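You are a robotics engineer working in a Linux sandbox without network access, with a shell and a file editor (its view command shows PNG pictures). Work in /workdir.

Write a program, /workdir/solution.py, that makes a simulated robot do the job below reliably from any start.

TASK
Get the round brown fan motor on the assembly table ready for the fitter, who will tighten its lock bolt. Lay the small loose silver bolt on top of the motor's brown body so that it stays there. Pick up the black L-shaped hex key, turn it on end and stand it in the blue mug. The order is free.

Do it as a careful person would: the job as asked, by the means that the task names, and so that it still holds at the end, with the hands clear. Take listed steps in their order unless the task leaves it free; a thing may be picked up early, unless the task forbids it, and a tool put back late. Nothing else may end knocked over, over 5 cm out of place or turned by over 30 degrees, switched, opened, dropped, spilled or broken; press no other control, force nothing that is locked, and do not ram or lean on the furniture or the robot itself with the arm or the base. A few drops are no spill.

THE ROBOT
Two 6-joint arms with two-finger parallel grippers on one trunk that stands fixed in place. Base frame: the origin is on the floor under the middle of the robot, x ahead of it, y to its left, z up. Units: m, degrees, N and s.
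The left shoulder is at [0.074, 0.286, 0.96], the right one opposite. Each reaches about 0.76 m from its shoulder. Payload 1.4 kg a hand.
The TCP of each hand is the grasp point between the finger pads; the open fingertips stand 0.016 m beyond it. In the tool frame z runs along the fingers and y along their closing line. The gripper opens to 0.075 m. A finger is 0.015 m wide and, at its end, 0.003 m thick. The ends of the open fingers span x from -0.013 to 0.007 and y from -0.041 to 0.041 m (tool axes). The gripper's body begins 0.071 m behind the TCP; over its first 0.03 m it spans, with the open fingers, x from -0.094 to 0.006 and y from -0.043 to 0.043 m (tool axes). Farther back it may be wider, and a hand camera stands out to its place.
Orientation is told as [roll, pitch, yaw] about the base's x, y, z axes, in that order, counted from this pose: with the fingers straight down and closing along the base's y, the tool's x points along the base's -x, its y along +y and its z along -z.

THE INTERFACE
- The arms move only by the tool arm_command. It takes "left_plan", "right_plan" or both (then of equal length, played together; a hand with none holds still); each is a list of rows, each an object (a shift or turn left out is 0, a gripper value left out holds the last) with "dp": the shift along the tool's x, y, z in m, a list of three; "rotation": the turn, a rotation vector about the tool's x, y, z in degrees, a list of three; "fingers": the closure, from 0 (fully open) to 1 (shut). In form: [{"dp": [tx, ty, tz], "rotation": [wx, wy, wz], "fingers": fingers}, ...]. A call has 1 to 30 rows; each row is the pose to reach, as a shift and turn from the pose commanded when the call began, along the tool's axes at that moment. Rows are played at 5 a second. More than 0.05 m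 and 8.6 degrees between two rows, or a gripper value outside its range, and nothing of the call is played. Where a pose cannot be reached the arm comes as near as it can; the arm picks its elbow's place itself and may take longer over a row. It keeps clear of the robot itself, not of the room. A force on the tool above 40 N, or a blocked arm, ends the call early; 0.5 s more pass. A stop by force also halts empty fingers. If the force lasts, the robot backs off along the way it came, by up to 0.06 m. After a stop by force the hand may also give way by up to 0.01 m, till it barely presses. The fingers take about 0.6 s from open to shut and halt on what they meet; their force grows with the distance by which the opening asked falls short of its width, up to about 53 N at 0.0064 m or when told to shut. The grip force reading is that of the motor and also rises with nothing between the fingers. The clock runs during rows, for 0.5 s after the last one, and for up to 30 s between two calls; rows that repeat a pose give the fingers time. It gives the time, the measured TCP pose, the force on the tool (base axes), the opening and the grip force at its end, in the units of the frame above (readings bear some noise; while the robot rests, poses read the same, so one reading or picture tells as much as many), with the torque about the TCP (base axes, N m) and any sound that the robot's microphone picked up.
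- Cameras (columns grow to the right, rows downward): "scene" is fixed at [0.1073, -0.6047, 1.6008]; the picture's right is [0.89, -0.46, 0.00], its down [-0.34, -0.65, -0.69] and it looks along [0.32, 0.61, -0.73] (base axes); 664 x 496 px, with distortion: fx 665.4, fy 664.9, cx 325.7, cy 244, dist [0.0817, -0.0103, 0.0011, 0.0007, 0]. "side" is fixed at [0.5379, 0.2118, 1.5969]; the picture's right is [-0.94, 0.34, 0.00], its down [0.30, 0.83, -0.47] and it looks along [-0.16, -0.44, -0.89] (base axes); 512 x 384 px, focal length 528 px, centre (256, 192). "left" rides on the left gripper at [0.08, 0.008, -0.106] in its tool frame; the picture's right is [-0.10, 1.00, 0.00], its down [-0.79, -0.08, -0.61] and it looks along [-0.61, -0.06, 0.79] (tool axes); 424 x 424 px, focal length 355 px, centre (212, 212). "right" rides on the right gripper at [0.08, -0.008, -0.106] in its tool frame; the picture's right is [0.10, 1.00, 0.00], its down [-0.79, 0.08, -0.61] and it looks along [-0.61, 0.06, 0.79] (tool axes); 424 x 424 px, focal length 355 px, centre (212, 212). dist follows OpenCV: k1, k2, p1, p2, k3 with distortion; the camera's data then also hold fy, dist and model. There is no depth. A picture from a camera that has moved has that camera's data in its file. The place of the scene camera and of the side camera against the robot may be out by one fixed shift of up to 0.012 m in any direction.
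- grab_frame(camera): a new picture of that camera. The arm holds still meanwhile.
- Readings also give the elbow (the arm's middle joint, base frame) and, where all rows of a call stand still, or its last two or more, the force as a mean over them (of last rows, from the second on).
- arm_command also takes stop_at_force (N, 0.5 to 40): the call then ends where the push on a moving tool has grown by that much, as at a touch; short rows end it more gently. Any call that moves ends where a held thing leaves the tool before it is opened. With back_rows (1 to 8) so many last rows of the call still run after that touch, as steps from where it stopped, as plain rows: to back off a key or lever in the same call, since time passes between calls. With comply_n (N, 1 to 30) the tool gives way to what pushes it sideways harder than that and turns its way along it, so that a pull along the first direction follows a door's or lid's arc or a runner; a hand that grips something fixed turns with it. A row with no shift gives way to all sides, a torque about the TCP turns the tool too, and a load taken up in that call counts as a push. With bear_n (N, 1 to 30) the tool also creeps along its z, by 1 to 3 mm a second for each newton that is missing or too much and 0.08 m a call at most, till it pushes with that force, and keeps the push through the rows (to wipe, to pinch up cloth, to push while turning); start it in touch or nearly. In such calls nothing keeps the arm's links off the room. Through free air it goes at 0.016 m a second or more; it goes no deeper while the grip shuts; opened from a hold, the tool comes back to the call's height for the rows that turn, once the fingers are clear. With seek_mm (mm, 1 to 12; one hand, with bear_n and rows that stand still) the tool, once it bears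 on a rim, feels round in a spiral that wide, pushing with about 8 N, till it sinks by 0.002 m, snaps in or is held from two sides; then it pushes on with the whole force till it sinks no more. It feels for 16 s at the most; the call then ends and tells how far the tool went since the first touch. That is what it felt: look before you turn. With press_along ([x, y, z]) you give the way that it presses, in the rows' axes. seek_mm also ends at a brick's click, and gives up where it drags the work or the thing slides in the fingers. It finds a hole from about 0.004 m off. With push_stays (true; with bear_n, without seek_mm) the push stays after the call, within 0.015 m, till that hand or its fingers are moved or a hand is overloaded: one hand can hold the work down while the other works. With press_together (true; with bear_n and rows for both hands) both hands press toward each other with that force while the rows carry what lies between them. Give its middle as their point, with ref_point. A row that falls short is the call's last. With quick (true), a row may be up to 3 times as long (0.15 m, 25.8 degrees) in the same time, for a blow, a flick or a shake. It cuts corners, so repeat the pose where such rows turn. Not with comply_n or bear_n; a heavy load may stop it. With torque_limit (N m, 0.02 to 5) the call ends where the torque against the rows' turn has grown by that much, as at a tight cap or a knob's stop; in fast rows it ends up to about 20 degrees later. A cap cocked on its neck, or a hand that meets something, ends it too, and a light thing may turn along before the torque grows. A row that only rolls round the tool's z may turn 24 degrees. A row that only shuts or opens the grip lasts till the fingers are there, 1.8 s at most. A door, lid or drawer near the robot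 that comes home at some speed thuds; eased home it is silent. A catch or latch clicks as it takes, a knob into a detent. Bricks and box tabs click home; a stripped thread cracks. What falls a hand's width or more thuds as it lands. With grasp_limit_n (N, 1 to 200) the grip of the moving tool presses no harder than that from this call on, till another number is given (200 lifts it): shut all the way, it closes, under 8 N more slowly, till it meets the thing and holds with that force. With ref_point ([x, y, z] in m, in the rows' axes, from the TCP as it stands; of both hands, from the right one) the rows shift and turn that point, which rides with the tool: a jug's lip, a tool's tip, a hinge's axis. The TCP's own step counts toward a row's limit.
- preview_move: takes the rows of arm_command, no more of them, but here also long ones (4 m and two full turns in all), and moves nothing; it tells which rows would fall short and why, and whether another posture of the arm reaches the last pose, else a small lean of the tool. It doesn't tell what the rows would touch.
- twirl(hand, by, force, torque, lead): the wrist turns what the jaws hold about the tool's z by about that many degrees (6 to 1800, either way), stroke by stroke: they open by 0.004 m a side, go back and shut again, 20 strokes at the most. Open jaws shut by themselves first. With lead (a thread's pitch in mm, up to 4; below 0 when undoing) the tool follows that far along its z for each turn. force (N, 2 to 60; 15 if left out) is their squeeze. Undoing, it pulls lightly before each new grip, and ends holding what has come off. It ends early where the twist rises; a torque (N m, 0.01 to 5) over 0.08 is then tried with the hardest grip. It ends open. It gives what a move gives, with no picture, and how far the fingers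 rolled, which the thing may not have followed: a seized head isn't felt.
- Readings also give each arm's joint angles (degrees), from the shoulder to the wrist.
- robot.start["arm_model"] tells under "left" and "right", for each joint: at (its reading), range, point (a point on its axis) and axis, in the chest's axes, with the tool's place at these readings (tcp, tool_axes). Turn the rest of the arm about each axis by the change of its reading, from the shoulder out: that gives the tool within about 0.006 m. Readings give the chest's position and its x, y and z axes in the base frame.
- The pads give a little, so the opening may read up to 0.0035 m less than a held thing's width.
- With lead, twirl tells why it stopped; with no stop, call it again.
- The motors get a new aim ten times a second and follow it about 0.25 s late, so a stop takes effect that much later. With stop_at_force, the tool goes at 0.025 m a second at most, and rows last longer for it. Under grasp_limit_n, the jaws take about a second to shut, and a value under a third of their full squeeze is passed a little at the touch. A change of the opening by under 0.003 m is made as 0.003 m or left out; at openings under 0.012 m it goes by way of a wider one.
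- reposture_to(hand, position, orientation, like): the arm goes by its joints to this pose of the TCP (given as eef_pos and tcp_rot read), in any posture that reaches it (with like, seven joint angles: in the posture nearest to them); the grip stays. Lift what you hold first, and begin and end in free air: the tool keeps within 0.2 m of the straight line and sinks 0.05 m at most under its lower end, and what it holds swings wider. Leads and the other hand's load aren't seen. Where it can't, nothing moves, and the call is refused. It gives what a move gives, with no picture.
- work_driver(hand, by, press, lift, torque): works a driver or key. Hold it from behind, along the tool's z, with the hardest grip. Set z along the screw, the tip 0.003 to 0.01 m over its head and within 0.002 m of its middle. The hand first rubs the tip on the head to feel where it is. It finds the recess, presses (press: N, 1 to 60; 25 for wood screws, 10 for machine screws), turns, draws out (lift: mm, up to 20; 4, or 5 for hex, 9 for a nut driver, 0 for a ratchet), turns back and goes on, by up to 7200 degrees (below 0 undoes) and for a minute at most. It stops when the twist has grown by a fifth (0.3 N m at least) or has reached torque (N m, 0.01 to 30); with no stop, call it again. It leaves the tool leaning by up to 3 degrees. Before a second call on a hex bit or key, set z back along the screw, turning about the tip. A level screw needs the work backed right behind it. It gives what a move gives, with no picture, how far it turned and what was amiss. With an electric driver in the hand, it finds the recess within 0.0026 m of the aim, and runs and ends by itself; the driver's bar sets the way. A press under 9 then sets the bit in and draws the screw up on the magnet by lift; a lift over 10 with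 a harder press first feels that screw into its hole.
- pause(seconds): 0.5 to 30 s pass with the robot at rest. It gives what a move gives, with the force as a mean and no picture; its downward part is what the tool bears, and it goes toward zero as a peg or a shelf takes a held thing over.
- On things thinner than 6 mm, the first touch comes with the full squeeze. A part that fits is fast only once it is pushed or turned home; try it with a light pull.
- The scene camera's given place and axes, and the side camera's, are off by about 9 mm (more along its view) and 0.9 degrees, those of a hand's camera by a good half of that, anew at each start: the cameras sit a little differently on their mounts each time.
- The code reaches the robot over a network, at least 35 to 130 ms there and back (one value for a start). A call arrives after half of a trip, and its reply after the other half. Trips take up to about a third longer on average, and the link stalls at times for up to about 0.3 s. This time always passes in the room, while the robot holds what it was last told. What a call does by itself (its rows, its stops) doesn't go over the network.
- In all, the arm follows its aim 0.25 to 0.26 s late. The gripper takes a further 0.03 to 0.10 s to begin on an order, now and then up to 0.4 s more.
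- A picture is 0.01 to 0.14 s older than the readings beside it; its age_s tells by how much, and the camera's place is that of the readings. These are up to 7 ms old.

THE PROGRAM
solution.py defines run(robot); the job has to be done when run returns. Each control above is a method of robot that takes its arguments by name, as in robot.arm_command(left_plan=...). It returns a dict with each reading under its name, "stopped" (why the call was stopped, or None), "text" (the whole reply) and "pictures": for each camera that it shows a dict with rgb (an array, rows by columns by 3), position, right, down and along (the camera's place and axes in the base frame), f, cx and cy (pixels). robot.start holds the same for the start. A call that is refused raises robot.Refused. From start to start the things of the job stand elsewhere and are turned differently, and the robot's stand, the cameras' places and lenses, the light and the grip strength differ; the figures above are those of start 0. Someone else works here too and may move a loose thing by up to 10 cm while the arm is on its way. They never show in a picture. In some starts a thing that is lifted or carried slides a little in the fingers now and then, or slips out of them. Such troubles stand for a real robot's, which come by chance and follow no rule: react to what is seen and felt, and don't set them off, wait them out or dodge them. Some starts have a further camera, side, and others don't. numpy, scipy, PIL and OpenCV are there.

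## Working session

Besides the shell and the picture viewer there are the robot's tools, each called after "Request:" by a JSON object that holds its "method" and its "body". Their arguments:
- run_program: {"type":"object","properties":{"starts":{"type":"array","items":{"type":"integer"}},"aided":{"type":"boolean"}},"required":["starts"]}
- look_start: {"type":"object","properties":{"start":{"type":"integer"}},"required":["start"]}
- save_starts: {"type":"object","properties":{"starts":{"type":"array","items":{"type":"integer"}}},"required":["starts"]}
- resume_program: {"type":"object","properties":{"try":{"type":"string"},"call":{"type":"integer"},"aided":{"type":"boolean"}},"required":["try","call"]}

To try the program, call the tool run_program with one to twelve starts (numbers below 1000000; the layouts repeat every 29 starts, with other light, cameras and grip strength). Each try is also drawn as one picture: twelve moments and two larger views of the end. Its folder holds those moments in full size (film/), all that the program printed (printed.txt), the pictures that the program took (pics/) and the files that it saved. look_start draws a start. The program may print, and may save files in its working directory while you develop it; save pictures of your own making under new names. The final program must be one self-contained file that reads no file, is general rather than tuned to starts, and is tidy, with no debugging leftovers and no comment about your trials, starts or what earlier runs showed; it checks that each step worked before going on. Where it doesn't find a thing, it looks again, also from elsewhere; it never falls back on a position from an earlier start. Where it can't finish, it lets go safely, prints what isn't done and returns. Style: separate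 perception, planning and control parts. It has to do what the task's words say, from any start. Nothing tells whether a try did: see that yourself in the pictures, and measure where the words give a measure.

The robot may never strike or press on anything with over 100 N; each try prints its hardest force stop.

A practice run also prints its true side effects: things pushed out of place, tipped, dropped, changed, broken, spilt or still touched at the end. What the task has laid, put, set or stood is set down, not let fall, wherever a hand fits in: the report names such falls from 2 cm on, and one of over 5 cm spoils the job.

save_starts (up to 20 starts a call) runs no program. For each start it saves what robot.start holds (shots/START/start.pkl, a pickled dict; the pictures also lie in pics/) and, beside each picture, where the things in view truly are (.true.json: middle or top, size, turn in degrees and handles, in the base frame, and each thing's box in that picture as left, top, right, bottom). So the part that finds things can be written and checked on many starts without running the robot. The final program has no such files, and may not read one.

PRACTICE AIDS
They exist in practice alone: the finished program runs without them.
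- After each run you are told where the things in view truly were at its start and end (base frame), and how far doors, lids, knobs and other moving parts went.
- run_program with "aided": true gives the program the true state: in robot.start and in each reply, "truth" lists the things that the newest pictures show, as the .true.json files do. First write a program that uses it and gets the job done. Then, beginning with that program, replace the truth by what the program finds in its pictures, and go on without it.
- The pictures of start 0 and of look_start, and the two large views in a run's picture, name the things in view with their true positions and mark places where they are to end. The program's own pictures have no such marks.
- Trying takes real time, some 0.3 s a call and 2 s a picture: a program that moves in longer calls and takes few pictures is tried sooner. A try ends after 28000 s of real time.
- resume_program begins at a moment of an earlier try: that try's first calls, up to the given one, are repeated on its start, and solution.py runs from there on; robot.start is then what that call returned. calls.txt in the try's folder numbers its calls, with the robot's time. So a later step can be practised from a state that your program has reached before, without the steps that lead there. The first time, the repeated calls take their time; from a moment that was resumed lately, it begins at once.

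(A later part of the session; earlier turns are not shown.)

```bash
cd /workdir && cat src/40_planning.py
```

```text
# ---------------------------------------------------------------------------
# Planning
# ---------------------------------------------------------------------------
HOVER = 0.06      # height from which the hand comes down on a thing


class Obstacle:
    """Upright cylinders of one radius and height, standing on the table."""

    def __init__(self, name, places, radius, height):
        self.name, self.radius, self.top = name, radius, TABLE_Z + height
        self.places = cKDTree(np.atleast_2d(places)[:, :2])

    def distance(self, points):
        """Distance of each point, negative inside; far from the obstacle it is a lower bound."""
        outside = np.maximum(np.maximum(self.places.mins - points[..., :2], points[..., :2] - self.places.maxes), 0)
        beside, above = np.hypot(outside[..., 0], outside[..., 1]) - self.radius, points[..., 2] - self.top
        if self.places.n > 1:
            near = np.maximum(beside, above) < 0.08
            beside[near] = self.places.query(points[near][:, :2])[0] - self.radius
        return np.hypot(np.maximum(beside, 0), np.maximum(above, 0)) + np.minimum(np.maximum(beside, above), 0)


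class RoundObstacle:
    """A convex body that stands on the table, with a profile of (radius, height) from its foot up."""

    def __init__(self, name, place, profile):
        self.name, self.place = name, place
        corners = np.array([*profile, (0.0, profile[-1][1])])
        sides = np.diff(corners, axis=0)
        self.normals = sides[:, ::-1] * [1, -1] / np.linalg.norm(sides, axis=1, keepdims=True)
        self.offsets = (self.normals * corners[1:]).sum(1)

    def distance(self, points):
        """Distance of each point, negative inside; off a corner it is a lower bound."""
        section = np.stack([np.linalg.norm(points[..., :2] - self.place[:2], axis=-1), points[..., 2] - TABLE_Z], -1)
        return (section @ self.normals.T - self.offsets).max(-1)


ROBOT_BODY = (Obstacle("trunk", np.column_stack(combinations([0.05], np.arange(-0.42, 0.43, 0.04))), 0.115, 0.085),
              Obstacle("shoulders", [[0.06, -0.30], [0.06, 0.30]], 0.065, 0.25))


def obstacles_of(things, handle_sides, tote_cells, bold):
    """All that the arms have to keep clear of; what is only guessed at gets less room if bold.

    Guessed at are the exact bearing of the mug's handle, the key, which may stand in the mug unless
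    it is known to be elsewhere, the stores to the left of the post, and the ends of the tote.
    """
    obstacles, doubt = [Obstacle("table", [0.0, 0.0], 2.0, 0.0)], 0.025 * bold
    if "motor" in things:
        obstacles += [RoundObstacle("motor", things["motor"].place, MOTOR_HULL),
                      Obstacle("shaft", things["motor"].place, SHAFT_RADIUS, SHAFT_HEIGHT)]
    if "mug" in things:
        sides = np.add.outer(handle_sides, [0.0] if bold else [-10.0, 0.0, 10.0]).ravel()
        handles = things["mug"].place + (HANDLE_REACH - 0.014) * level(sides)
        obstacles += [Obstacle("mug", things["mug"].place, MUG_RADIUS, MUG_HEIGHT),
                      Obstacle("handle", handles, 0.014, HANDLE_HEIGHT)]
        if "key" not in things:
            obstacles.append(Obstacle("standing key", things["mug"].place, MUG_RADIUS + 0.01, KEY_LONG + 0.008))
    obstacles += [Obstacle(name, points_of(things[name]), 0.008, 0.008) for name in ("key", "bolt") if name in things]
    if "post" in things:
        from_post = np.column_stack(combinations(np.arange(-0.18, 0.0, 0.04), np.arange(0.15, 0.4, 0.04)))
        stores = things["post"].place[:2] + from_post
        obstacles += [Obstacle("post", things["post"].place, 0.8 * POST_SIDE, 1.0),
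                      Obstacle("stores", stores, 0.09 - doubt, STORES_HEIGHT),
                      Obstacle("back stores", stores + [0.15, 0.02], 0.09 - doubt, 1.0)]
    if len(tote_cells):
        unseen = 0.05 if bold else 0.2
        xs = np.arange(tote_cells[:, 0].min() - unseen, tote_cells[:, 0].max() + unseen, 0.015)
        cells = np.column_stack(combinations(xs, np.unique(tote_cells[:, 1])))
        obstacles.append(Obstacle("tote", cells, 0.025, TOTE_HEIGHT))
    return obstacles


def finger_spheres(opening):
    """Spheres (x, y, z, radius) that fill the two fingers, in the tool frame."""
    spheres = []
    for share in (0.05, 0.25, 0.5, 0.75, 1.0):
        radius = 0.003 + 0.011 * share
        for x in np.linspace(TIP_X[1] - radius, TIP_X[0] - 0.09 * share + radius, 1 + round(3 * share)):
            spheres += [[x, side * (opening / 2 + radius), TIP_Z - 0.086 * share, radius] for side in (-1, 1)]
    return np.array(spheres)


HAND_SPHERES = np.array([[x, y, -0.09, 0.022] for x in (-0.074, -0.044, -0.014) for y in (-0.025, 0.025)]
                        + [[-0.044, 0.0, -0.125, 0.036], [0.01, 0.0, -0.13, 0.012],
                           [0.045, 0.0, -0.122, 0.012], [0.084, 0.0, -0.112, 0.019]])


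def arm_spheres(posture):
    """Centres and radii of spheres that fill the arm from its shoulder to its wrist."""
    _, shoulder, elbow, knuckle, wrist, _ = np.moveaxis(posture.pivots, -2, 0)
    centres = ([wrist, wrist + 0.04 * posture.directions[..., 4, :]]
               + [knuckle + share * (elbow - knuckle) for share in (0.0, 0.25, 0.5, 0.75)]
               + [elbow + share * (shoulder - elbow) for share in (0.0, 0.3, 0.6)])
    return np.stack(centres, -2), np.full(len(centres), 0.045)


class Planner:
    """Rates poses of one arm by reach and clearance, and finds routes between them."""
    LEAST_SLACK, GOOD_SLACK = 4.0, 14.0
    LEAST_CLEARANCE, GOOD_CLEARANCE = 0.004, 0.030
    CEILING = TABLE_Z + 0.25      # for the TCP, so that the wrist stays under the shelf

    def __init__(self, kinematics, mount, obstacles, opening, load=None):
        self.kinematics, self.mount, self.obstacles = kinematics, mount, obstacles
        self.opening, self.load = opening, np.zeros((0, 4)) if load is None else load

    def holding(self, opening, taken, load=None):
        """The planner for a hand with this opening, at or with the thing named."""
        others = [obstacle for obstacle in self.obstacles if obstacle.name != taken]
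        return Planner(self.kinematics, self.mount, others, opening, load)

    def ratings(self, pose, touching=()):
        """For reach, clearance and height: 1 with room to spare, 0 at the least that will do.

        The fingers may come near the things named.
        """
        axes = pose.axes
        posture = self.kinematics.posture(pose.point, axes)
        fingers = np.r_[finger_spheres(self.opening), self.load]
        own = np.r_[fingers, HAND_SPHERES]
        centres, radii = arm_spheres(posture)
        centres = np.concatenate([pose.point[..., None, :] + own[:, :3] @ np.swapaxes(axes, -1, -2), centres], -2)
        radii = np.r_[own[:, 3], radii]
        hand = centres[..., :len(own), :]
        clearance = np.min([(part.distance(hand) - own[:, 3]).min(-1) for part in ROBOT_BODY], axis=0)
        for obstacle in self.obstacles:
            first = len(fingers) if obstacle.name in touching else 0
            clearance = np.minimum(clearance, (obstacle.distance(centres[..., first:, :]) - radii[first:]).min(-1))
        return np.minimum(np.stack([(posture.slack - self.LEAST_SLACK) / (self.GOOD_SLACK - self.LEAST_SLACK),
                                    (clearance - self.LEAST_CLEARANCE) / (self.GOOD_CLEARANCE - self.LEAST_CLEARANCE),
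                                    (self.CEILING - pose.point[..., 2]) / 0.005], -1), 1.0)

    def rating(self, pose, touching=()):
        return self.ratings(pose, touching).min(-1)

    def rating_of_descent(self, pose, height, touching=()):
        return np.minimum.reduce([self.rating(pose.raised(share * height), touching) for share in (0.0, 0.5, 1.0)])

    def rating_of_grip(self, grip, pose=None):
        """Rating of taking a thing from the table, or of laying it down at another pose."""
        planner = self.holding(grip.opening, grip.thing.name)
        return planner.rating_of_descent(pose or grip.pose, HOVER, touching=("table",))

    def headroom(self, pose, height):
        """How far the hand can rise straight up towards this height above the table."""
        rises = np.linspace(0.0, max(TABLE_Z + height - pose.point[2], 0.0), 20)
        slack = self.kinematics.posture(pose.point + rises[:, None] * UP, np.tile(pose.axes, (len(rises), 1, 1))).slack
        return rises[np.minimum.accumulate(slack) >= min(slack[0], 0.0)].max()

    def route(self, start, goal):
        """Waypoints of the shortest of the safest ways to a pose, or None.

        A way may begin in a tight place, but it may not get any tighter, nor tight again.
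        """
        first, last = self.ratings(start), self.ratings(goal)
        ends = np.minimum(np.minimum(first, last), 0.9)
        best, best_value = None, -np.inf
        for waypoints in self.route_choices(start, goal):
            ratings = np.r_[[first], self.ratings(Pose.along([start, *waypoints], 0.012, 4.0))]
            gained = np.minimum(np.maximum.accumulate(ratings), np.minimum(last, 0.0))
            dip = (ends - ratings).max()
            value = -max(dip, 0.0) - len(ratings) / 300
            if (ratings > gained - 0.1).all() and value > best_value:
                best, best_value = waypoints, value
                if len(waypoints) == 1 and dip < 0.05:
                    break
        return best

    def route_choices(self, start, goal):
        def over(pose, height, lean, pull):
            point = np.r_[pose.point[:2], max(pose.point[2], TABLE_Z + height)]
            return Pose(point - pull * level(self.kinematics.facing(point)), pose.yaw, max(pose.lean, lean))

        yield [goal]
        for height, lean, pull in zip(*combinations([0.10, 0.16, 0.21], [0.0, 20.0, 40.0], [0.0, 0.07, 0.16])):
            first, last = over(start, height, lean, pull), over(goal, height, lean, pull)
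            yield from ([first, goal], [last, goal], [first, last, goal])
            middle = Pose((first.point + last.point) / 2, (first.yaw + last.yaw) / 2, max(first.lean, last.lean))
            yield [first, replace(middle, yaw=self.kinematics.facing(middle.point)), last, goal]

    def sight_line(self, row):
        """Direction, in the tool frame, of the ray through the middle of a picture row."""
        line = self.mount.axes @ [0.0, (row - self.mount.centre[1]) / self.mount.focal[1], 1.0]
        return line / np.linalg.norm(line)

    def look_pose(self, target, distance, row, yaw, lean):
        """The pose nearest to the one asked for from which the camera sees a target in this row, or None."""
        yaws, leans, distances = combinations(yaw + np.arange(-120.0, 121.0, 10.0), np.arange(-10.0, 56.0, 5.0),
                                              distance * np.array([1.0, 1.15, 1.3, 1.6]))
        poses = Pose.carrying(self.mount.position + distances[:, None] * self.sight_line(row), target,
                              self.kinematics.unwound(yaws, target), leans)
        rating = self.rating(poses) - 9 * (poses.point[:, 2] < TABLE_Z + 0.035)
        choice = best_of(rating, np.abs(yaws - yaw) / 120 + np.abs(leans - lean) / 60 + distances / distance - 1)
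        return None if choice is None else poses[choice[0]]


def best_of(rating, cost):
    """Index and worth of the best of some choices, or None if none of them will do."""
    worth = np.where(rating >= 0, np.sqrt(np.abs(rating)) - cost, -np.inf)
    index = int(np.argmax(worth))
    return (index, float(worth[index])) if np.isfinite(worth[index]) else None


@dataclass
class Grip:
    """How a lying thing is taken: the pose, the opening before, the widths expected after, and how good that is."""
    thing: Thing
    pose: Pose
    opening: float
    least_width: float
    greatest_width: float
    worth: float = 0.0

    @property
    def leeway(self):
        """How much the pads may miss sideways of the closing line; a grip across a shaft may sit anywhere along it."""
        return 0.002 * (self.opening < WIDE_OPENING)

    @property
    def load(self):
        """Spheres (x, y, z, radius) that fill the held thing, in the tool frame."""
        points = (points_of(self.thing) - self.pose.point) @ self.pose.axes
        return np.column_stack([points, np.full(len(points), 0.004)])


TIGHT_OPENING, NARROW_OPENING, WIDE_OPENING = 0.016, 0.026, 0.060


def pinch_point(lean, height):
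    """The middle of the finger pads, in the tool frame, at this height when the tips touch the table."""
    heights = PAD_CORNERS @ tool_axes(0.0, lean)[2]
    lowest = int(np.argmin(heights))
    edges = slice(lowest, None, -1), slice(lowest, None)
    return np.mean([[np.interp(heights[lowest] + height, heights[edge], values) for values in PAD_CORNERS[edge].T]
                    for edge in edges], axis=0)


def pinch(planner, thing, place, yaw, lean):
    yaw = planner.kinematics.unwound(yaw, place)
    return Pose.carrying(pinch_point(lean, REST_HEIGHT[thing.name]), place, yaw, lean)


def grip_across(planner, thing, place, yaw, lean, cost, opening=NARROW_OPENING):
    """A grip across the bolt's shank or a leg of the key, which runs through the place along yaw."""
    return Grip(thing, pinch(planner, thing, place, yaw, lean), opening, 0.0012, 0.013, -cost)


def pose_like(grip, planner, thing):
    """The pose of the same grip on the thing lying otherwise; its place and heading may be arrays."""
    swing = thing.heading - grip.thing.heading
    point = thing.place + turned(turn(np.multiply.outer(swing, UP)), grip.pose.point - grip.thing.place)
    return Pose(point, planner.kinematics.unwound(grip.pose.yaw + swing, point), grip.pose.lean + 0 * swing)


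def grip_like(grip, planner, thing):
    """The same grip on the thing as it is now seen; either end of the bolt will do."""
    if thing.name == "bolt":
        thing = replace(thing, heading=grip.thing.heading + wrap(2 * (thing.heading - grip.thing.heading)) / 2)
    return replace(grip, thing=thing, pose=pose_like(grip, planner, thing))


# --- bolt ------------------------------------------------------------------
BOLT_RELEASE, BOLT_SEAT_RADIUS = 0.046, 0.028


def bolt_grips(planner, bolt, leans=range(-20, 26, 5)):
    """Grips on the bolt's two ends, from which it can be laid down at any lean."""
    return [Grip(bolt, pinch(planner, bolt, bolt.place, bolt.heading + across, lean),
                 WIDE_OPENING, 0.028, 0.041, -abs(lean - 10) / 80)
            for across, lean in zip(*combinations([-90.0, 90.0], np.array(leans, float)))]


def plan_bolt_seat(planner, motor, grip):
    """The pose that lays the held bolt on the flat top of the motor, across the near side of the shaft."""
    facing = planner.kinematics.facing(motor.place)
    yaws, leans = combinations(facing + np.arange(-90.0, 91.0, 10.0), np.arange(10.0, 66.0, 2.5))
    seats = motor.place + UP * (MOTOR_HEIGHT + BOLT_AXIS_HEIGHT) - BOLT_SEAT_RADIUS * level(yaws)
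    poses = Pose.carrying(grip.load[:, :3].mean(0), seats, yaws, leans)
    rating = planner.holding(BOLT_RELEASE, "bolt").rating_of_descent(poses, HOVER, touching=("motor", "shaft"))
    choice = best_of(rating, np.abs(yaws - facing) / 200 + np.abs(leans - 30) / 100)
    return choice and (poses[choice[0]], choice[1])


# --- key -------------------------------------------------------------------
KEY_RELEASE, KEY_ENTRY_HEIGHT = 0.014, 0.10
KEY_HOLD_FROM_TIP, KEY_HOLD_FROM_CORNER = 0.011, 0.016
KEY_AHEAD_AT_RIM = 0.019      # of the mug's axis, so that the key has little way to tip


def key_grips(planner, key):
    """Grips near one end of the long leg, which runs on towards the camera. The corner is the better foot."""
    return [grip_across(planner, key, key.place + hold * level(key.heading), key.heading + swing, lean,
                        cost + abs(lean + 8) / 100)
            for hold, swing, cost in ((KEY_LONG - KEY_HOLD_FROM_TIP, 0.0, 0.0), (KEY_HOLD_FROM_CORNER, 180.0, 0.25))
            for lean in np.arange(-28.0, 13.0, 4.0)]


def plan_key_stand(planner, mug, grip):
    """The pose that stands the held key on the mug's floor, tilted a little and close to the far rim."""
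    facing = planner.kinematics.facing(mug.place)
    yaws, tilts, backs = combinations(facing + np.arange(-90.0, 91.0, 10.0), np.arange(12.0, 25.0, 3.0),
                                      [0.0, 0.008, 0.016])
    leans = grip.pose.lean + 90.0 - tilts
    corner, *_, tip, _, short_tip = grip.load[:, :3]
    foot = tip if np.linalg.norm(tip) > np.linalg.norm(corner) else 0.6 * corner + 0.4 * short_tip
    ahead = KEY_AHEAD_AT_RIM - backs - (MUG_HEIGHT - MUG_FLOOR) * np.tan(np.radians(tilts))
    poses = Pose.carrying(foot, mug.place + UP * (MUG_FLOOR + KEY_RADIUS) + ahead[:, None] * level(yaws), yaws, leans)
    rating = planner.holding(KEY_RELEASE, "key").rating_of_descent(poses, KEY_ENTRY_HEIGHT, touching=("mug", "handle"))
    choice = best_of(rating - 9 * ((leans > 80) | (ahead < -0.02)),
                     np.abs(yaws - facing) / 200 + (tilts - 12) / 40 + backs / 0.04)
    return choice and (poses[choice[0]], choice[1])


# --- both ------------------------------------------------------------------
GRIPS = {"bolt": bolt_grips, "key": key_grips}
SEATS = {"bolt": plan_bolt_seat, "key": plan_key_stand}


def plan_grip(planner, thing, holder, wherever=False):
    """The best grip from which the thing can be set on or into its holder; wherever: if it lay just right."""
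    def worth(grip, rating, seat_worth):
        return grip.worth + min(np.sqrt(rating), seat_worth) + 0.2 * (seat_worth - 1)

    rated = [(grip, 1.0 if wherever else planner.rating_of_grip(grip)) for grip in GRIPS[thing.name](planner, thing)]
    best = None
    for grip, rating in sorted((pair for pair in rated if pair[1] >= 0), key=lambda pair: -worth(*pair, 1.0)):
        if best and best.worth > worth(grip, rating, 1.0) - 0.05:
            break
        seat = SEATS[thing.name](planner, holder, grip)
        if seat and (best is None or worth(grip, rating, seat[1]) > best.worth):
            best = replace(grip, worth=worth(grip, rating, seat[1]))
    return best


def spare_grips(planner, thing):
    """The best few of all the grips by which a thing can be lifted.

    Where it lies close beside another, the fingers open less, or come down askew and square it up as they close.
    """
    holds = [(thing.heading, 0.0, 0.0), (thing.heading, 0.009, 0.15)]
    if thing.name == "key":
        holds = [(thing.heading, share * KEY_LONG, abs(share - 0.4) / 3) for share in (0.16, 0.3, 0.45, 0.6, 0.75, 0.9)]
        holds += [(thing.heading + 90.0 * thing.side, share * KEY_SHORT, 0.3) for share in (0.5, 0.75)]
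    grips, leans = [], np.arange(-30.0, 61.0, 10.0)
    for opening, skews, risk in ((NARROW_OPENING, [0.0], 0.0), (TIGHT_OPENING, [0.0], 0.35),
                                 (NARROW_OPENING, [-30.0, 30.0], 0.7)):
        choices = [grip_across(planner, thing, thing.place + hold * level(heading), heading + swing + skew, lean,
                               risk + cost + abs(lean - 5) / 150, opening)
                   for heading, hold, cost in holds for swing, skew, lean in zip(*combinations([0.0, 180.0], skews, leans))]
        if thing.name == "bolt" and not risk:
            choices += bolt_grips(planner, thing, leans)
        rated = [(grip, planner.rating_of_grip(grip)) for grip in choices]
        grips += [replace(grip, worth=grip.worth + np.sqrt(rating)) for grip, rating in rated if rating >= 0]
        if sum(grip.worth > 0.5 for grip in grips) >= 6:
            break
    return sorted(grips, key=lambda grip: -grip.worth)[:6]


def free_spots(planner, grip, bare_cells):
    """Ways for a thing to lie on bare table so that this arm can take it with such a grip, and their ratings.

    Spots well in from the table's edge are the better ones.
    """
    *places, headings = combinations(*(np.arange(low, high, 0.03) for low, high in WORK_AREA), [grip.thing.place[2]],
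                                     np.arange(0.0, 360.0, 20.0))
    spots = replace(grip.thing, place=np.column_stack(places), heading=headings)
    points = points_of(spots)
    room = np.min([obstacle.distance(points).min(1) for obstacle in planner.obstacles
                   if obstacle.name not in ("table", grip.thing.name)], axis=0)
    free = (room > 0.025) & (cKDTree(bare_cells).query(points, distance_upper_bound=0.008)[0].max(1) < 1)
    spots = replace(spots, place=spots.place[free], heading=headings[free])
    from_edge = points[free, :, 0].min(1) - bare_cells[:, 0].min(initial=WORK_AREA[0][1])
    rating = np.minimum.reduce([planner.rating_of_grip(grip, pose_like(grip, planner, spots)),
                                (room[free] - 0.02) / 0.03, 0.6 + from_edge / 0.12])
    return replace(spots, place=spots.place[rating > 0], heading=spots.heading[rating > 0]), rating[rating > 0]


def way_length(start, poses):
    """How far it is to each of the poses; a turn counts as some way too."""
    return np.linalg.norm(poses.point - start.point, axis=1) + np.abs(poses.yaw - start.yaw) / 900


def plan_put_back(planner, grip, near, bare_cells):
    """The pose and the spot for laying the held thing down close by, or else where it was taken."""
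    spots, ratings = free_spots(planner, grip, bare_cells)
    if len(ratings) == 0:
        return grip.pose, grip.thing
    poses = pose_like(grip, planner, spots)
    index, _ = best_of(ratings, way_length(near, poses))
    return poses[index], replace(spots, place=spots.place[index], heading=spots.heading[index])


def plan_shift(planners, thing, holder, bare_cells):
    """The arm, its grip, its last pose and the spot by which a thing is best laid anew for a good grip."""
    spares = [(arm, grip) for arm, planner in planners.items() for grip in spare_grips(planner, thing)]
    best, best_worth = None, -np.inf
    for next_planner in planners.values():
        wanted = plan_grip(next_planner, thing, holder, wherever=True)
        spots, ratings = free_spots(next_planner, wanted, bare_cells) if wanted else (None, [])
        for arm, grip in spares if len(ratings) else ():
            poses = pose_like(grip, planners[arm], spots)
            cost = way_length(grip.pose, poses) + 0.15 * (planners[arm] is not next_planner) - grip.worth - wanted.worth
            choice = best_of(np.minimum(ratings, planners[arm].rating_of_grip(grip, poses)), cost)
            if choice and choice[1] > best_worth:
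                index, best_worth = choice
                best = arm, grip, poses[index], replace(thing, place=spots.place[index], heading=spots.heading[index])
    return best
```

```bash
cd /workdir && cat src/55_tracking.py src/60_job.py
```

```text
@dataclass
class Shot:
    """A picture of a hand's camera with the readings that belong to it."""
    arm: Arm
    rgb: np.ndarray
    reading: Posture
    opening: float

    @property
    def level(self):
        """Whether the camera looks out over the table rather than down on it."""
        return self.reading.axes[2, 2] > -0.85

    def view(self):
        model = self.arm.model
        hidden = hand_mask(model.mount(), self.opening, self.rgb.shape[:2], 5 if len(model.fingertips) == 2 else 18)
        return View(self.rgb, model.camera(self.reading), hidden)


class Bench:
    """What is known about the things on the table, and the looks and moves that keep it up to date."""
    SIDES = {"left": 1, "right": -1}
    # Where each hand surveys the table from: TCP, yaw and lean.
    SURVEY = {"left": [((0.29, 0.24, 1.00), 5, 42), ((0.29, 0.20, 1.01), -10, 12),
                       ((0.31, 0.02, 1.00), 38, 42), ((0.31, 0.02, 1.01), -5, 15)],
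              "right": [((0.29, -0.24, 1.01), -40, 22), ((0.29, -0.24, 1.01), 5, 15)]}
    # How each thing is looked at: height of the aim, distance of the camera, picture row and lean.
    FAR_LOOK = {"motor": (0.04, 0.30, 130, 20), "mug": (0.05, 0.27, 120, 20),
                "key": (0.0, 0.27, 120, 10), "bolt": (0.0, 0.25, 110, 10)}
    NEAR_LOOK = {"motor": (0.05, 0.22, 135, 30), "mug": (0.05, 0.22, 90, 30),
                 "key": (0.0, 0.20, 125, 5), "bolt": (0.0, 0.16, 110, 10)}
    CHECK_LOOK = {"motor": (0.05, 0.24, 130, 10), "mug": (0.06, 0.21, 110, 10)}
    SWINGS = (0.0, 40.0, -40.0)      # the sides to look from in turn, counted from the arm's own side

    def __init__(self, robot):
        self.robot = robot
        self.arms = {hand: Arm(robot, hand) for hand in self.SIDES}
        self.calibration = Calibration(arm.model for arm in self.arms.values())
        self.fixed_cameras = [name for name in ("scene", "side") if name in robot.start["pictures"]]
        self.things, self.tote, self.bold = {}, np.zeros((0, 3)), False
        self.survey_shots, self.last_shot, self.last_sighting = [], None, None
        self.handle_signs, self.vain_searches = np.zeros(len(HANDLE_BEARINGS)), set()

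    # --- moving among the things ---
    def planner(self, arm):
        obstacles = obstacles_of(self.things, handle_bearings(self.handle_signs), self.tote, self.bold)
        planner = Planner(arm.model.kinematics(), arm.model.mount(), obstacles, arm.opening)
        return planner.holding(arm.opening, arm.grip.thing.name, arm.grip.load) if arm.grip else planner

    def travel(self, arm, goal):
        for waypoint in required(self.planner(arm).route(arm.pose, goal), f"no safe way for the {arm.hand} arm"):
            arm.move(waypoint)

    def travel_if_safe(self, arm, goal):
        """Tells whether there was a safe way."""
        waypoints = goal and self.planner(arm).route(arm.pose, goal)
        for waypoint in waypoints or ():
            arm.move(waypoint)
        return bool(waypoints)

    def park(self, arm):
        outward = 55.0 * self.SIDES[arm.hand]
        place = np.r_[(arm.kinematics.base + 0.27 * level(outward))[:2], TABLE_Z + 0.23]
        if gap(arm.pose.point, place) > 0.05:
            self.travel(arm, Pose(place, outward / 2, 12.0))

    def clear_hands(self, apart_from=None):
        for arm in self.arms.values():
            if arm is not apart_from:
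                self.park(arm)

    # --- looking ---
    def shoot(self, arm):
        rgb, reading = arm.picture()
        for side in (-1, 1) if arm.opening > FULL_OPENING - 0.001 else ():
            pixel = find_fingertip(rgb, arm.model.given_mount, side)
            if pixel is not None:
                self.calibration.add_fingertip(arm.model, side, pixel)
        self.last_shot = Shot(arm, rgb, reading, arm.opening)
        return self.last_shot

    def survey(self):
        """First look at everything, from the fixed cameras and from well above the table."""
        pictures = [self.robot.start["pictures"][name] for name in self.fixed_cameras]
        fixed_views = [View(picture["rgb"], Camera.of(picture)) for picture in pictures]
        self.note_best(fixed_views)
        for arm in sorted(self.arms.values(), key=lambda arm: abs(arm.pose.point[1])):
            self.clear_hands(apart_from=arm)
            for point, yaw, lean in self.SURVEY[arm.hand]:
                if not self.travel_if_safe(arm, Pose(np.array(point), yaw, lean)):
                    continue
                shot = self.shoot(arm)
                self.survey_shots.append(shot)
                for name in ("motor", "mug", "key"):
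                    view = shot.view()
                    thing = FINDERS[name](view)
                    if thing and thing.score > SURE_SCORE[name]:
                        self.learn_from(shot, view, thing)
        self.note_best(fixed_views + [shot.view() for shot in self.survey_shots])
        self.map_furniture()

    def learn_from(self, shot, view, thing):
        self.calibration.add_sighting(shot.arm.model, shot.reading, thing)
        if thing.name == "mug":
            self.handle_signs += handle_signs(view, thing)

    def note_best(self, views):
        """Place each thing where the most views agree on it, as a sure and close one shows it."""
        for name, finder in FINDERS.items():
            seen = [(thing, view.camera.depth(thing.place)) for view in views if (thing := finder(view))]
            votes = [sum(other.score for other, _ in seen if gap(middle_of(other), middle_of(thing)) < 0.06)
                     for thing, _ in seen]
            if max(votes, default=0.0) > SURE_SCORE[name]:
                ranks = [vote + thing.score - distance for vote, (thing, distance) in zip(votes, seen)]
                self.things[name] = seen[int(np.argmax(ranks))][0]

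    def map_furniture(self):
        """Place the post and the tote from the survey pictures, with the calibration as it now stands."""
        post = find_post([shot.view() for shot in self.survey_shots if shot.arm.hand == "left" and shot.level])
        if post:
            self.things["post"] = post
        views = [shot.view() for shot in self.survey_shots if shot.arm.hand == "right"]
        self.tote = np.concatenate([np.zeros((0, 3))] + [find_tote(view, find_mug(view)) for view in views])

    def bare_table(self):
        return np.concatenate([np.zeros((0, 3))] + [find_bare_table(shot.view()) for shot in self.survey_shots])

    def notice_moves(self, view, apart_from):
        """Keep track of the big things wherever a picture happens to show that they were moved."""
        for name in {"motor", "mug"} & self.things.keys() - {apart_from}:
            thing = FINDERS[name](view, self.things[name].place)
            if thing and thing.score > SURE_SCORE[name] and gap(thing.place, self.things[name].place) > 0.035:
                self.things[name] = thing
                self.calibration.forget(name)

    def glance(self, arm, name, near, search):
        """Find a thing near a place in a new picture of the hand's camera."""
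        shot = self.shoot(arm)
        view = shot.view()
        self.notice_moves(view, name)
        thing = FINDERS[name](view, near, search)
        if thing is None or thing.score < LEAST_SCORE[name]:
            return None
        self.last_sighting = thing, view.camera, shot
        self.learn_from(shot, view, thing)
        self.things = {other.name: self.calibration.placed(other) for other in self.things.values()}
        return self.reread()

    def confirm(self, arm, name):
        """Make sure, from close by, that a thing has not moved, and refine its place."""
        shot = self.shoot(arm)
        view = shot.view()
        self.notice_moves(view, name)
        thing = required(follow(view, self.things[name]), f"the {name} is no longer where it was")
        self.last_sighting = thing, view.camera, shot
        return self.reread()

    def reread(self):
        """Place the thing last seen anew, with the calibration as it now stands."""
        thing, camera, shot = self.last_sighting
        self.things[thing.name] = seen_anew(thing, camera, shot.arm.model.camera(shot.reading))
        return self.things[thing.name]

    def look_at(self, arm, name, place, look, yaw, lean=None):
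        height, distance, row, usual_lean = look[name]
        pose = self.planner(arm).look_pose(np.r_[place[:2], TABLE_Z + height], distance, row, yaw,
                                           usual_lean if lean is None else lean)
        return self.glance(arm, name, place, 0.16) if self.travel_if_safe(arm, pose) else None

    def guesses(self, arm, name):
        """Places where a thing may be, each with the side to look from.

        First comes the last known place, then what the fixed cameras show, then all of the table.
        """
        if name in self.things:
            yield from ((middle_of(self.things[name]), swing) for swing in self.SWINGS)
        if arm.grip is None:
            self.park(arm)
        seen = []
        for camera in self.fixed_cameras:
            picture = self.robot.grab_frame(camera=camera)["pictures"][camera]
            seen.append(FINDERS[name](View(picture["rgb"], Camera.of(picture))))
        for thing in sorted(filter(None, seen), key=lambda thing: -thing.score):
            yield from ((middle_of(thing), swing) for swing in self.SWINGS)
        places = np.column_stack(combinations([0.37, 0.50, 0.63], np.arange(-0.48, 0.35, 0.16), [TABLE_Z]))
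        start = self.things[name].place if name in self.things else arm.kinematics.base
        yield from ((place, 0.0) for place in sorted(places, key=lambda place: gap(place, start)))

    def locate(self, arm, name):
        """Find a thing with this arm's camera, wherever it now is."""
        self.clear_hands(apart_from=arm)
        for place, swing in self.guesses(arm, name):
            thing = self.look_at(arm, name, place, self.FAR_LOOK, arm.kinematics.facing(place) + swing)
            if thing:
                return thing
        self.things.pop(name, None)
        self.vain_searches.add((name, arm))
        raise Setback(f"the {name} was not found")

    def is_lost(self, name):
        """Whether both arms have searched for a thing in vain."""
        return name not in self.things and all((name, arm) in self.vain_searches for arm in self.arms.values())

    def inspect(self, arm, *names):
        """Look at these things in turn; that also sharpens the arm's calibration, and with it the furniture."""
        for name in names:
            self.locate(arm, name)
        self.map_furniture()

    def home_in(self, arm, name, plan):
        """Plan on a thing and look at it from near the planned pose, till the look confirms the plan."""
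        for again in (False, True, True, True):
            before = self.things[name]
            pose = plan(before)
            thing = self.look_at(arm, name, middle_of(before), self.NEAR_LOOK, pose.yaw, min(max(pose.lean, 0), 35))
            if thing is None:
                self.locate(arm, name)
            elif gap(middle_of(thing), middle_of(before)) < 0.02:
                if again or abs(arm.pose.yaw - plan(thing).yaw) < 65:
                    return thing
        raise Setback(f"the {name} did not stay in sight")
# ---------------------------------------------------------------------------
# The job
# ---------------------------------------------------------------------------
APPROACH = (0.035, 0.022, 0.013, 0.008)      # heights of the stages by which the hand comes down
ATTEMPTS = 7
NO_WORTH = -9.0


# --- taking and laying -----------------------------------------------------
def pick_up(bench, arm, name, plan):
    """Take a lying thing; plan gives the grip for the thing as last seen."""
    grip = plan(bench.home_in(arm, name, lambda thing: plan(thing).pose))
    arm.set_opening(grip.opening)
    bench.travel(arm, grip.pose.raised(HOVER))
    arm.lower_to(grip.pose, APPROACH[:1])
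    arm.close_on(straddle(bench, arm, adapted(bench, arm, grip, bench.confirm(arm, name))))
    bench.calibration.forget(name)
    arm.move(arm.pose.raised(HOVER), row_shift=0.015)


def straddle(bench, arm, grip):
    """Set the fingertips on the table till a picture shows the thing between them. Gives the grip as it will be."""
    aim = grip.pose
    for tolerance in (0.0025, 0.003, 0.004, 0.005):
        arm.lower_to(aim, APPROACH)
        if not arm.feel_down(aim.point[2] - 0.02) or arm.pose.point[2] > aim.point[2] + 0.012:
            raise Setback(f"the fingers did not find the table at the {grip.thing.name}")
        drift = (arm.pose.point - aim.point) * [1, 1, 0]
        bench.calibration.add_touch(arm.model, arm.reading)
        bench.reread()
        grip = adapted(bench, arm, grip, bench.confirm(arm, grip.thing.name))
        along, across, _ = (arm.pose.point - grip.pose.point) @ turn(UP * grip.pose.yaw)
        if abs(along) < tolerance + grip.leeway and abs(across) < min(0.007, grip.opening / 2 - 0.003):
            centred = arm.pose.point - across * level(grip.pose.yaw + 90.0)
            return replace(grip, pose=Pose(centred, grip.pose.yaw, arm.pose.lean))
        aim = grip.pose.shifted(-0.7 * drift)
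        arm.move(aim.raised(HOVER))
    raise Setback(f"the fingers kept missing the {grip.thing.name}")


def adapted(bench, arm, grip, thing):
    """The same grip on the thing as it is now seen, provided that there is still room for it."""
    grip = grip_like(grip, bench.planner(arm), thing)
    if bench.planner(arm).rating_of_grip(grip) < -0.25:
        raise Setback(f"there is no longer room to take the {thing.name} that way")
    return grip


def set_down(arm, pose, heights, tolerance):
    """Lower the held thing until it is borne, which has to be within this much below and above the pose."""
    arm.lower_to(pose, heights)
    borne = arm.feel_down(pose.point[2] - tolerance[0])
    if arm.lost_its_load or not borne or arm.pose.point[2] > pose.point[2] + tolerance[1]:
        raise Setback(f"the {arm.grip.thing.name} did not come to rest at the height expected")


def release(arm, opening, *shifts):
    """Open the fingers so far, draw them away by these shifts, and open them fully."""
    arm.let_go(opening)
    arm.take_up_slack()
    for shift in shifts:
        arm.move(arm.pose.shifted(shift), row_shift=0.01)
    arm.let_go(FULL_OPENING)


def lay_on_table(bench, arm, pose, spot):
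    bench.travel(arm, pose.raised(HOVER))
    set_down(arm, pose, APPROACH, (0.015, 0.03))
    bench.things[spot.name] = spot
    release(arm, arm.grip.opening, 0.07 * UP)


def put_back(bench):
    """Lay down on the table whatever a hand still holds."""
    for arm in bench.arms.values():
        if arm.grip is not None:
            lay_on_table(bench, arm, *plan_put_back(bench.planner(arm), arm.grip, arm.pose, bench.bare_table()))


def give_up(bench):
    """Set down whatever a hand still holds, right below where it is."""
    for arm in bench.arms.values():
        if arm.grip is not None:
            arm.feel_down(TABLE_Z - 0.02, patience=3)
            release(arm, arm.grip.opening, 0.07 * UP)


# --- fetching --------------------------------------------------------------
def nearest_arm(bench, name):
    """The arm nearest to a thing or, if its place is not known, one that has not searched for it yet."""
    if name not in bench.things:
        return min(bench.arms.values(), key=lambda arm: (name, arm) in bench.vain_searches)
    return min(bench.arms.values(), key=lambda arm: gap(arm.kinematics.base, bench.things[name].place))


def grip_for(bench, arm, chore, wherever=False):
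    return plan_grip(bench.planner(arm), bench.things[chore.thing], bench.things[chore.holder], wherever)


def choose_arm(bench, chore, regret):
    """An arm that has seen both things for itself and has a grip within regret of the best there could be."""
    def worth(arm, wherever=False):
        grip = grip_for(bench, arm, chore, wherever)
        return grip.worth if grip else NO_WORTH

    def enough():
        return max(max(worth(arm, wherever=True) for arm in bench.arms.values()) - regret, NO_WORTH + 1)

    for name in (chore.holder, chore.thing):
        if name not in bench.things:
            bench.locate(nearest_arm(bench, name), name)
    if max(map(worth, bench.arms.values())) < enough():
        bench.inspect(nearest_arm(bench, chore.thing), chore.holder, chore.thing)
    for arm in sorted(bench.arms.values(), key=worth, reverse=True):
        if worth(arm) >= enough():
            bench.inspect(arm, chore.holder, chore.thing)
            if worth(arm) >= enough() - 0.2:
                return arm
    return None


def shift(bench, chore):
    """Lay the thing anew, where and how an arm can take it well, if there is a way to."""
    plan = plan_shift({arm: bench.planner(arm) for arm in bench.arms.values()},
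                      bench.things[chore.thing], bench.things[chore.holder], bench.bare_table())
    if plan is not None:
        arm, grip, pose, spot = plan
        bench.locate(arm, chore.thing)
        pick_up(bench, arm, chore.thing, lambda thing: adapted(bench, arm, grip, thing))
        lay_on_table(bench, arm, pose, spot)


def fetch(bench, chore):
    """Pick the thing up with a grip from which it can be delivered, and tell the arm that holds it."""
    complaint = f"no way to take the {chore.thing} to the {chore.holder}"
    for regret in (0.75, 1.2):
        arm = choose_arm(bench, chore, regret)
        if arm is not None:
            break
        shift(bench, chore)
    else:
        bench.bold = True
        arm = required(choose_arm(bench, chore, np.inf), complaint)
    pick_up(bench, arm, chore.thing, lambda thing: required(grip_for(bench, arm, chore), complaint))
    return arm


# --- delivering ------------------------------------------------------------
def seat_pose(bench, arm, holder):
    """The pose in which the held thing rests on or in its holder, planned on a close look."""
    def plan(seen):
        seat = SEATS[arm.grip.thing.name](bench.planner(arm), seen, arm.grip)
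        return required(seat, f"the {holder} is out of reach")[0]

    return plan(bench.home_in(arm, holder, plan))


def stand_key(bench, arm):
    pose = seat_pose(bench, arm, "mug")
    entry, back = pose.shifted(-0.008 * level(pose.yaw)), -pose.axes[:, 2]
    bench.travel(arm, entry.raised(KEY_ENTRY_HEIGHT + 0.015))
    arm.lower_to(entry, (KEY_ENTRY_HEIGHT, KEY_ENTRY_HEIGHT - 0.01))
    if arm.feel_down(entry.point[2] + 0.055, patience=3):
        raise Setback("the key met something at the mug's mouth")
    arm.lower_to(entry, (0.03,))
    set_down(arm, pose, (0.02, 0.011), (0.012, 0.02))
    long_leg = arm.pose.point + turned(arm.pose.axes, arm.grip.load[[0, 5], :3])
    if not behind_mug_wall(bench.shoot(arm).view(), long_leg):
        raise Setback("the key is not inside the mug")
    del bench.things["key"]
    release(arm, KEY_RELEASE, 0.004 * UP + 0.022 * back, 0.045 * UP + 0.02 * back)


def lay_bolt(bench, arm):
    pose = seat_pose(bench, arm, "motor")
    planned_on = bench.things["motor"].place
    bench.travel(arm, pose.raised(HOVER))
    arm.lower_to(pose, APPROACH[:1])
    pose = pose.shifted((bench.confirm(arm, "motor").place - planned_on) * [1, 1, 0])
    set_down(arm, pose, APPROACH[1:], (0.010, 0.012))
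    del bench.things["bolt"]
    release(arm, BOLT_RELEASE, 0.07 * UP - 0.015 * level(pose.yaw))


# --- the whole -------------------------------------------------------------
@dataclass
class Chore:
    wording: str
    thing: str
    holder: str
    deliver: Callable
    evidence: Callable


CHORES = (Chore("stand the hex key in the mug", "key", "mug", stand_key, key_in_mug),
          Chore("lay the bolt on the motor", "bolt", "motor", lay_bolt, bolt_on_motor))


def is_done(bench, arm, chore):
    """Look at the motor or the mug, from other sides if need be, and judge the result."""
    holder = bench.things.get(chore.holder) or bench.locate(arm, chore.holder)
    for swing in bench.SWINGS:
        yaw = arm.kinematics.facing(holder.place) + swing
        holder = bench.look_at(arm, holder.name, holder.place, bench.CHECK_LOOK, yaw) or bench.locate(arm, holder.name)
        if chore.evidence(bench.last_shot.view(), holder) > 0.55:
            bench.things.pop(chore.thing, None)
            return True
    return False


def recover(bench):
    """After a setback: note what was lost and where, lift the hands and open those that hold nothing."""
    for arm in bench.arms.values():
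        if arm.lost_its_load:
            lost, arm.grip = arm.grip.thing, None
            bench.things[lost.name] = replace(lost, place=lost.place + (arm.pose.point - middle_of(lost)) * [1, 1, 0])
        lift = UP * bench.planner(arm).headroom(arm.pose, 0.2 if arm.grip else 0.12)
        with noting_setbacks():
            if arm.grip is not None:
                arm.move(arm.pose.shifted(lift), row_shift=0.015)
            elif arm.opening < FULL_OPENING - 0.005:
                release(arm, min(arm.opening + 0.015, FULL_OPENING), lift)


def carry_out(bench, chore):
    """Fetch, deliver and check, going on from wherever a setback leaves things. Tells whether it is done."""
    carrier, tries, bench.bold = None, 0, False
    bench.vain_searches.clear()
    for _ in range(ATTEMPTS):
        if bench.is_lost(chore.thing) or bench.is_lost(chore.holder):
            break
        recover(bench)
        with noting_setbacks():
            if carrier is not None and carrier.grip is None and is_done(bench, carrier, chore):
                return True
            if carrier is None or carrier.grip is None or tries == 2:
                carrier, tries = None, 0
                put_back(bench)
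                carrier = fetch(bench, chore)
            tries += 1
            chore.deliver(bench, carrier)
            if is_done(bench, carrier, chore):
                return True
            raise Setback(f"the {chore.thing} is not seen where it was put")
    return False


def persist(bench, step):
    """Do a step that has no check of its own, again after a setback."""
    for _ in range(3):
        recover(bench)
        with noting_setbacks():
            return step(bench)


def run(robot):
    bench = Bench(robot)
    persist(bench, Bench.survey)
    undone = CHORES
    for _ in range(2):
        undone = [chore for chore in undone if not carry_out(bench, chore)]
    for step in (put_back, give_up, Bench.clear_hands):
        persist(bench, step)
    for chore in undone:
        print(f"Not done: {chore.wording}")
```

```bash
cd /workdir && cat src/50_control.py src/30_calibration.py
```

```text
# ---------------------------------------------------------------------------
# Control
# ---------------------------------------------------------------------------
class Setback(Exception):
    """A step did not work out; the job may try it again."""


@contextmanager
def noting_setbacks():
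    try:
        yield
    except Setback as setback:
        print(f"Setback: {setback}")


def required(result, complaint):
    if result is None:
        raise Setback(complaint)
    return result


class Arm:
    """One arm with its gripper and camera, commanded in true poses."""
    ROW_SHIFT, ROW_TURN, ROWS_PER_CALL = 0.035, 7.0, 22

    def __init__(self, robot, hand):
        self.robot, self.hand = robot, hand
        self.kinematics = Kinematics(robot.start, hand)
        self.grip = None
        self.take(robot.start)
        camera, read = Camera.of(robot.start["pictures"][hand]), self.reading
        self.model = ArmModel(self.kinematics,
                              camera.placed(read.axes.T @ (camera.position - read.point), read.axes.T @ camera.axes))

    def take(self, reply):
        """Note the readings of a reply."""
        def value(name):
            return np.array(reply[f"{self.hand}_{name}"], float)

        self.opening, self.force = float(value("gripper_width")), value("force")
        axes = Rotation.from_euler("xyz", value("tcp_rot"), degrees=True).as_matrix() @ FINGERS_DOWN
        self.reading = self.kinematics.posture(value("eef_pos"), axes)
        self.stopped = reply["stopped"]

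    @property
    def pose(self):
        point, axes = self.model.tool(self.reading)
        yaw = bearing(axes[:, 1]) - 90.0
        lean = float(np.degrees(np.arctan2(axes[:, 2] @ level(yaw), -axes[2, 2])))
        return Pose(point, self.kinematics.unwound(yaw, point), lean)

    def send(self, rows, **options):
        try:
            self.take(self.robot.arm_command(**{f"{self.hand}_plan": rows}, **options))
        except self.robot.Refused as refusal:
            raise Setback(f"the {self.hand} arm refused a move: {refusal}") from refusal

    def row(self, pose):
        point, axes = self.model.as_read(pose)
        return {"dp": (self.reading.axes.T @ (point - self.reading.point)).tolist(),
                "rotation": turn_of(self.reading.axes.T @ axes).tolist()}

    def move(self, goal, row_shift=ROW_SHIFT):
        """Go to a pose on a straight line, and make up for what the joints' friction swallows of a rise."""
        rising = goal.point[2] > self.pose.point[2] + 0.02
        self.play(Pose.along([self.pose, goal], row_shift, self.ROW_TURN))
        if rising and self.pose.point[2] < goal.point[2] - 0.015:
            self.play(Pose.along([self.pose, goal], row_shift, self.ROW_TURN))
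        if np.linalg.norm(self.pose.point - goal.point) > 0.05:
            raise Setback(f"the {self.hand} arm fell short")

    def play(self, poses):
        count = len(poses.yaw)
        for chunk in np.array_split(np.arange(count), 1 + (count - 1) // self.ROWS_PER_CALL):
            self.send(within_row_limits([self.row(poses[index]) for index in chunk]))
            if self.stopped:
                raise Setback(f"the {self.hand} arm was stopped: {self.stopped}")
        if self.lost_its_load:
            raise Setback(f"the {self.hand} hand is empty")

    @property
    def lost_its_load(self):
        return self.grip is not None and self.opening < self.grip.least_width

    def lower_to(self, pose, heights):
        """Come down on a pose in stages, each of which also corrects the sideways error of the last.

        The joints' friction swallows a centimetre or two when a move reverses, so no stage rises.
        """
        for height in heights:
            self.move(pose.raised(min(height, self.pose.point[2] - pose.point[2])), row_shift=0.012)

    def feel_down(self, floor, patience=1):
        """Creep down until the hand has stalled for so many calls. Tells whether the TCP is then above the floor."""
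        stalls = 0
        while self.pose.point[2] > floor and stalls < patience:
            before = self.reading.point[2]
            self.send([{}] * 5, bear_n=2, press_along=(-UP @ self.reading.axes).tolist())
            stalls = stalls + 1 if self.reading.point[2] > before - 0.002 else 0
        return stalls == patience

    def take_up_slack(self):
        """Pull upward in small steps till the hand begins to rise, so that it does not sink in the next move."""
        height = self.reading.point[2]
        for _ in range(6):
            if self.reading.point[2] < height + 0.002:
                self.send([{"dp": (0.008 * UP @ self.reading.axes).tolist()}])

    def set_opening(self, opening):
        self.send([{"fingers": 1.0 - opening / FULL_OPENING}] * 2)

    def close_on(self, grip):
        self.set_opening(0.0)
        if not grip.least_width < self.opening < grip.greatest_width:
            raise Setback(f"the {self.hand} hand closed to {self.opening:.4f} m")
        self.grip = grip

    def let_go(self, opening):
        self.grip = None
        self.set_opening(opening)

    def picture(self):
        """A new picture of the hand's camera, with the reading that belongs to it."""
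        picture = self.robot.grab_frame(camera=self.hand)["pictures"][self.hand]
        camera, mount = Camera.of(picture), self.model.given_mount
        axes = camera.axes @ mount.axes.T
        return picture["rgb"], self.kinematics.posture(camera.position - axes @ mount.position, axes)


def within_row_limits(rows):
    """The rows, with further ones put in wherever a step is longer than the robot takes."""
    result, last = [], np.zeros(6)
    for row in rows:
        now = np.r_[row["dp"], row["rotation"]]
        count = int(max(np.linalg.norm((now - last)[:3]) / 0.048, np.linalg.norm((now - last)[3:]) / 8.4)) + 1
        for values in np.linspace(last, now, count + 1)[1:]:
            result.append({"dp": values[:3].tolist(), "rotation": values[3:].tolist()})
        last = now
    return result
# ---------------------------------------------------------------------------
# Calibration
# ---------------------------------------------------------------------------
class ArmModel:
    """Turns one arm's postures as read into true poses, given the errors of its joints, base and camera mount.

    The joints may be out by some degrees each, but all errors together shift the TCP little in the
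    usual working pose. Methods take the errors found so far, or an array of other sets of errors.
    """
    JOINTS, MOUNT_TURN, MOUNT_SHIFT, BASE_SHIFT = slice(0, 6), slice(6, 9), slice(9, 12), slice(12, 15)
    SPREAD = np.r_[0.8, 1.5, 2.5, 4.0, 1.6, 2.4, np.repeat([0.5, 0.005, 0.02], 3)]
    USUAL_SHIFT = 0.003

    def __init__(self, kinematics, mount):
        self.given_kinematics, self.given_mount = kinematics, mount
        self.usual = kinematics.posture(np.r_[kinematics.base[:2] + [0.4, 0.0], TABLE_Z + 0.02], tool_axes(0.0, 10.0))
        self.errors = np.zeros(len(self.SPREAD))
        self.fingertips, self.touches = {}, []

    def kinematics(self):
        return self.given_kinematics.offset(self.errors[self.JOINTS], self.errors[self.BASE_SHIFT])

    def mount(self, errors=None):
        errors = self.errors if errors is None else errors
        return self.given_mount.placed(self.given_mount.position + errors[..., self.MOUNT_SHIFT],
                                       turn(errors[..., self.MOUNT_TURN]) @ self.given_mount.axes)

    def tool(self, reading, errors=None):
        """True TCP and tool axes at a reading."""
        errors = self.errors if errors is None else errors
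        point, axes = reading.with_joints_turned(errors[..., self.JOINTS])
        return point + errors[..., self.BASE_SHIFT], axes

    def as_read(self, pose):
        """TCP and tool axes that the motors read when the tool is truly at a pose."""
        posture = self.given_kinematics.posture(pose.point - self.errors[self.BASE_SHIFT], pose.axes)
        return posture.with_joints_turned(-self.errors[self.JOINTS])

    def camera(self, reading, errors=None):
        point, axes = self.tool(reading, errors)
        mount = self.mount(errors)
        return mount.placed(point + turned(axes, mount.position), axes @ mount.axes)

    def residuals(self, errors):
        yield errors / self.SPREAD
        yield (self.tool(self.usual, errors)[0] - self.usual.point) / self.USUAL_SHIFT
        for side, pixels in self.fingertips.items():
            yield (self.mount(errors).project(fingertip(side)) - np.median(pixels, axis=0)) / 0.7
        for reading in self.touches:
            point, axes = self.tool(reading, errors)
            yield (point[:, 2:] + (axes[:, 2] @ FINGER_ENDS.T).min(1, keepdims=True) - TABLE_Z) / 0.0012


class Calibration:
    """Fits the errors of both arms to all that is known so far.

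    That is where the fingertips show in the pictures, where the fingers have
    touched the table, that the motor and the mug stand upright, and that a resting
    thing is in one place from all viewpoints.
    """
    MISFIT_OF_MOVED_THING = 30.0

    def __init__(self, models):
        self.models = list(models)
        self.sightings, self.rests, self.last_rest = [], np.zeros((0, 3)), {}
        self.misfit = 0.0

    def add_fingertip(self, model, side, pixel):
        model.fingertips.setdefault(side, []).append(pixel)
        self.fit()

    def add_touch(self, model, reading):
        model.touches.append(reading)
        self.fit()

    def add_sighting(self, model, reading, thing):
        """Take in a sighting; one that does not fit the earlier ones means that the thing has moved."""
        values, misfit = self.values, self.misfit
        if thing.name in self.last_rest:
            self.sightings.append((model, reading, thing, self.last_rest[thing.name]))
            self.fit()
            if self.misfit < misfit + self.MISFIT_OF_MOVED_THING:
                return
            self.sightings.pop()
            self.values = values
        self.last_rest[thing.name] = len(self.rests)
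        self.rests = np.r_[self.rests, [np.r_[thing.place[:2], thing.heading or 0.0]]]
        self.sightings.append((model, reading, thing, self.last_rest[thing.name]))
        self.fit()

    def forget(self, name):
        self.last_rest.pop(name, None)

    def placed(self, thing):
        """The thing at the place that fits all its sightings."""
        if thing.name not in self.last_rest:
            return thing
        return replace(thing, place=np.r_[self.rests[self.last_rest[thing.name], :2], thing.place[2]])

    @property
    def values(self):
        return np.concatenate([*(model.errors for model in self.models), self.rests.ravel()])

    @values.setter
    def values(self, values):
        errors, self.rests = self.split(values)
        for model in self.models:
            model.errors = errors[model]

    def split(self, values):
        *errors, rests = np.split(values, len(ArmModel.SPREAD) * (1 + np.arange(len(self.models))), axis=-1)
        return dict(zip(self.models, errors)), rests.reshape(*values.shape[:-1], -1, 3)

    def residuals(self, values):
        """A row of residuals for each row of values."""
        errors, rests = self.split(values)
        parts = [((rests - self.rests) / [1.0, 1.0, 100.0]).reshape(len(values), -1)]
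        for model in self.models:
            parts += model.residuals(errors[model])
        for model, reading, thing, rest in self.sightings:
            camera = model.camera(reading, errors[model])
            place = rests[:, rest] * [1, 1, 0] + UP * (TABLE_Z + REST_HEIGHT[thing.name])
            marks = [place + turned(turn(rests[:, rest] * UP), own) for own, _ in thing.marks]
            parts += [(camera.project(mark) - pixel) / 2.0 for mark, (_, pixel) in zip(marks, thing.marks)]
            if thing.distance:
                distance = np.linalg.norm(marks[0] - camera.position, axis=1, keepdims=True)
                parts.append((distance / thing.distance - 1) / 0.015)
            if thing.upright:
                direction, doubt = thing.upright
                parts.append(np.degrees(camera.axes @ direction)[:, :2] / np.hypot(0.6, 0.5 * doubt))
        return np.concatenate(parts, axis=1)

    def fit(self):
        scale = np.r_[np.tile(ArmModel.SPREAD, len(self.models)), np.tile([0.01, 0.01, 5.0], len(self.rests))]

        def slopes(values):
            rows = self.residuals(np.r_[[values], values + np.diag(1e-4 * scale)])
            return (rows[1:] - rows[0]).T / (1e-4 * scale)

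        result = least_squares(lambda values: self.residuals(values[None])[0], self.values, slopes,
                               x_scale=scale, loss="huber", f_scale=2.5, ftol=1e-4, max_nfev=25)
        self.values, self.misfit = result.x, 2 * result.cost
```

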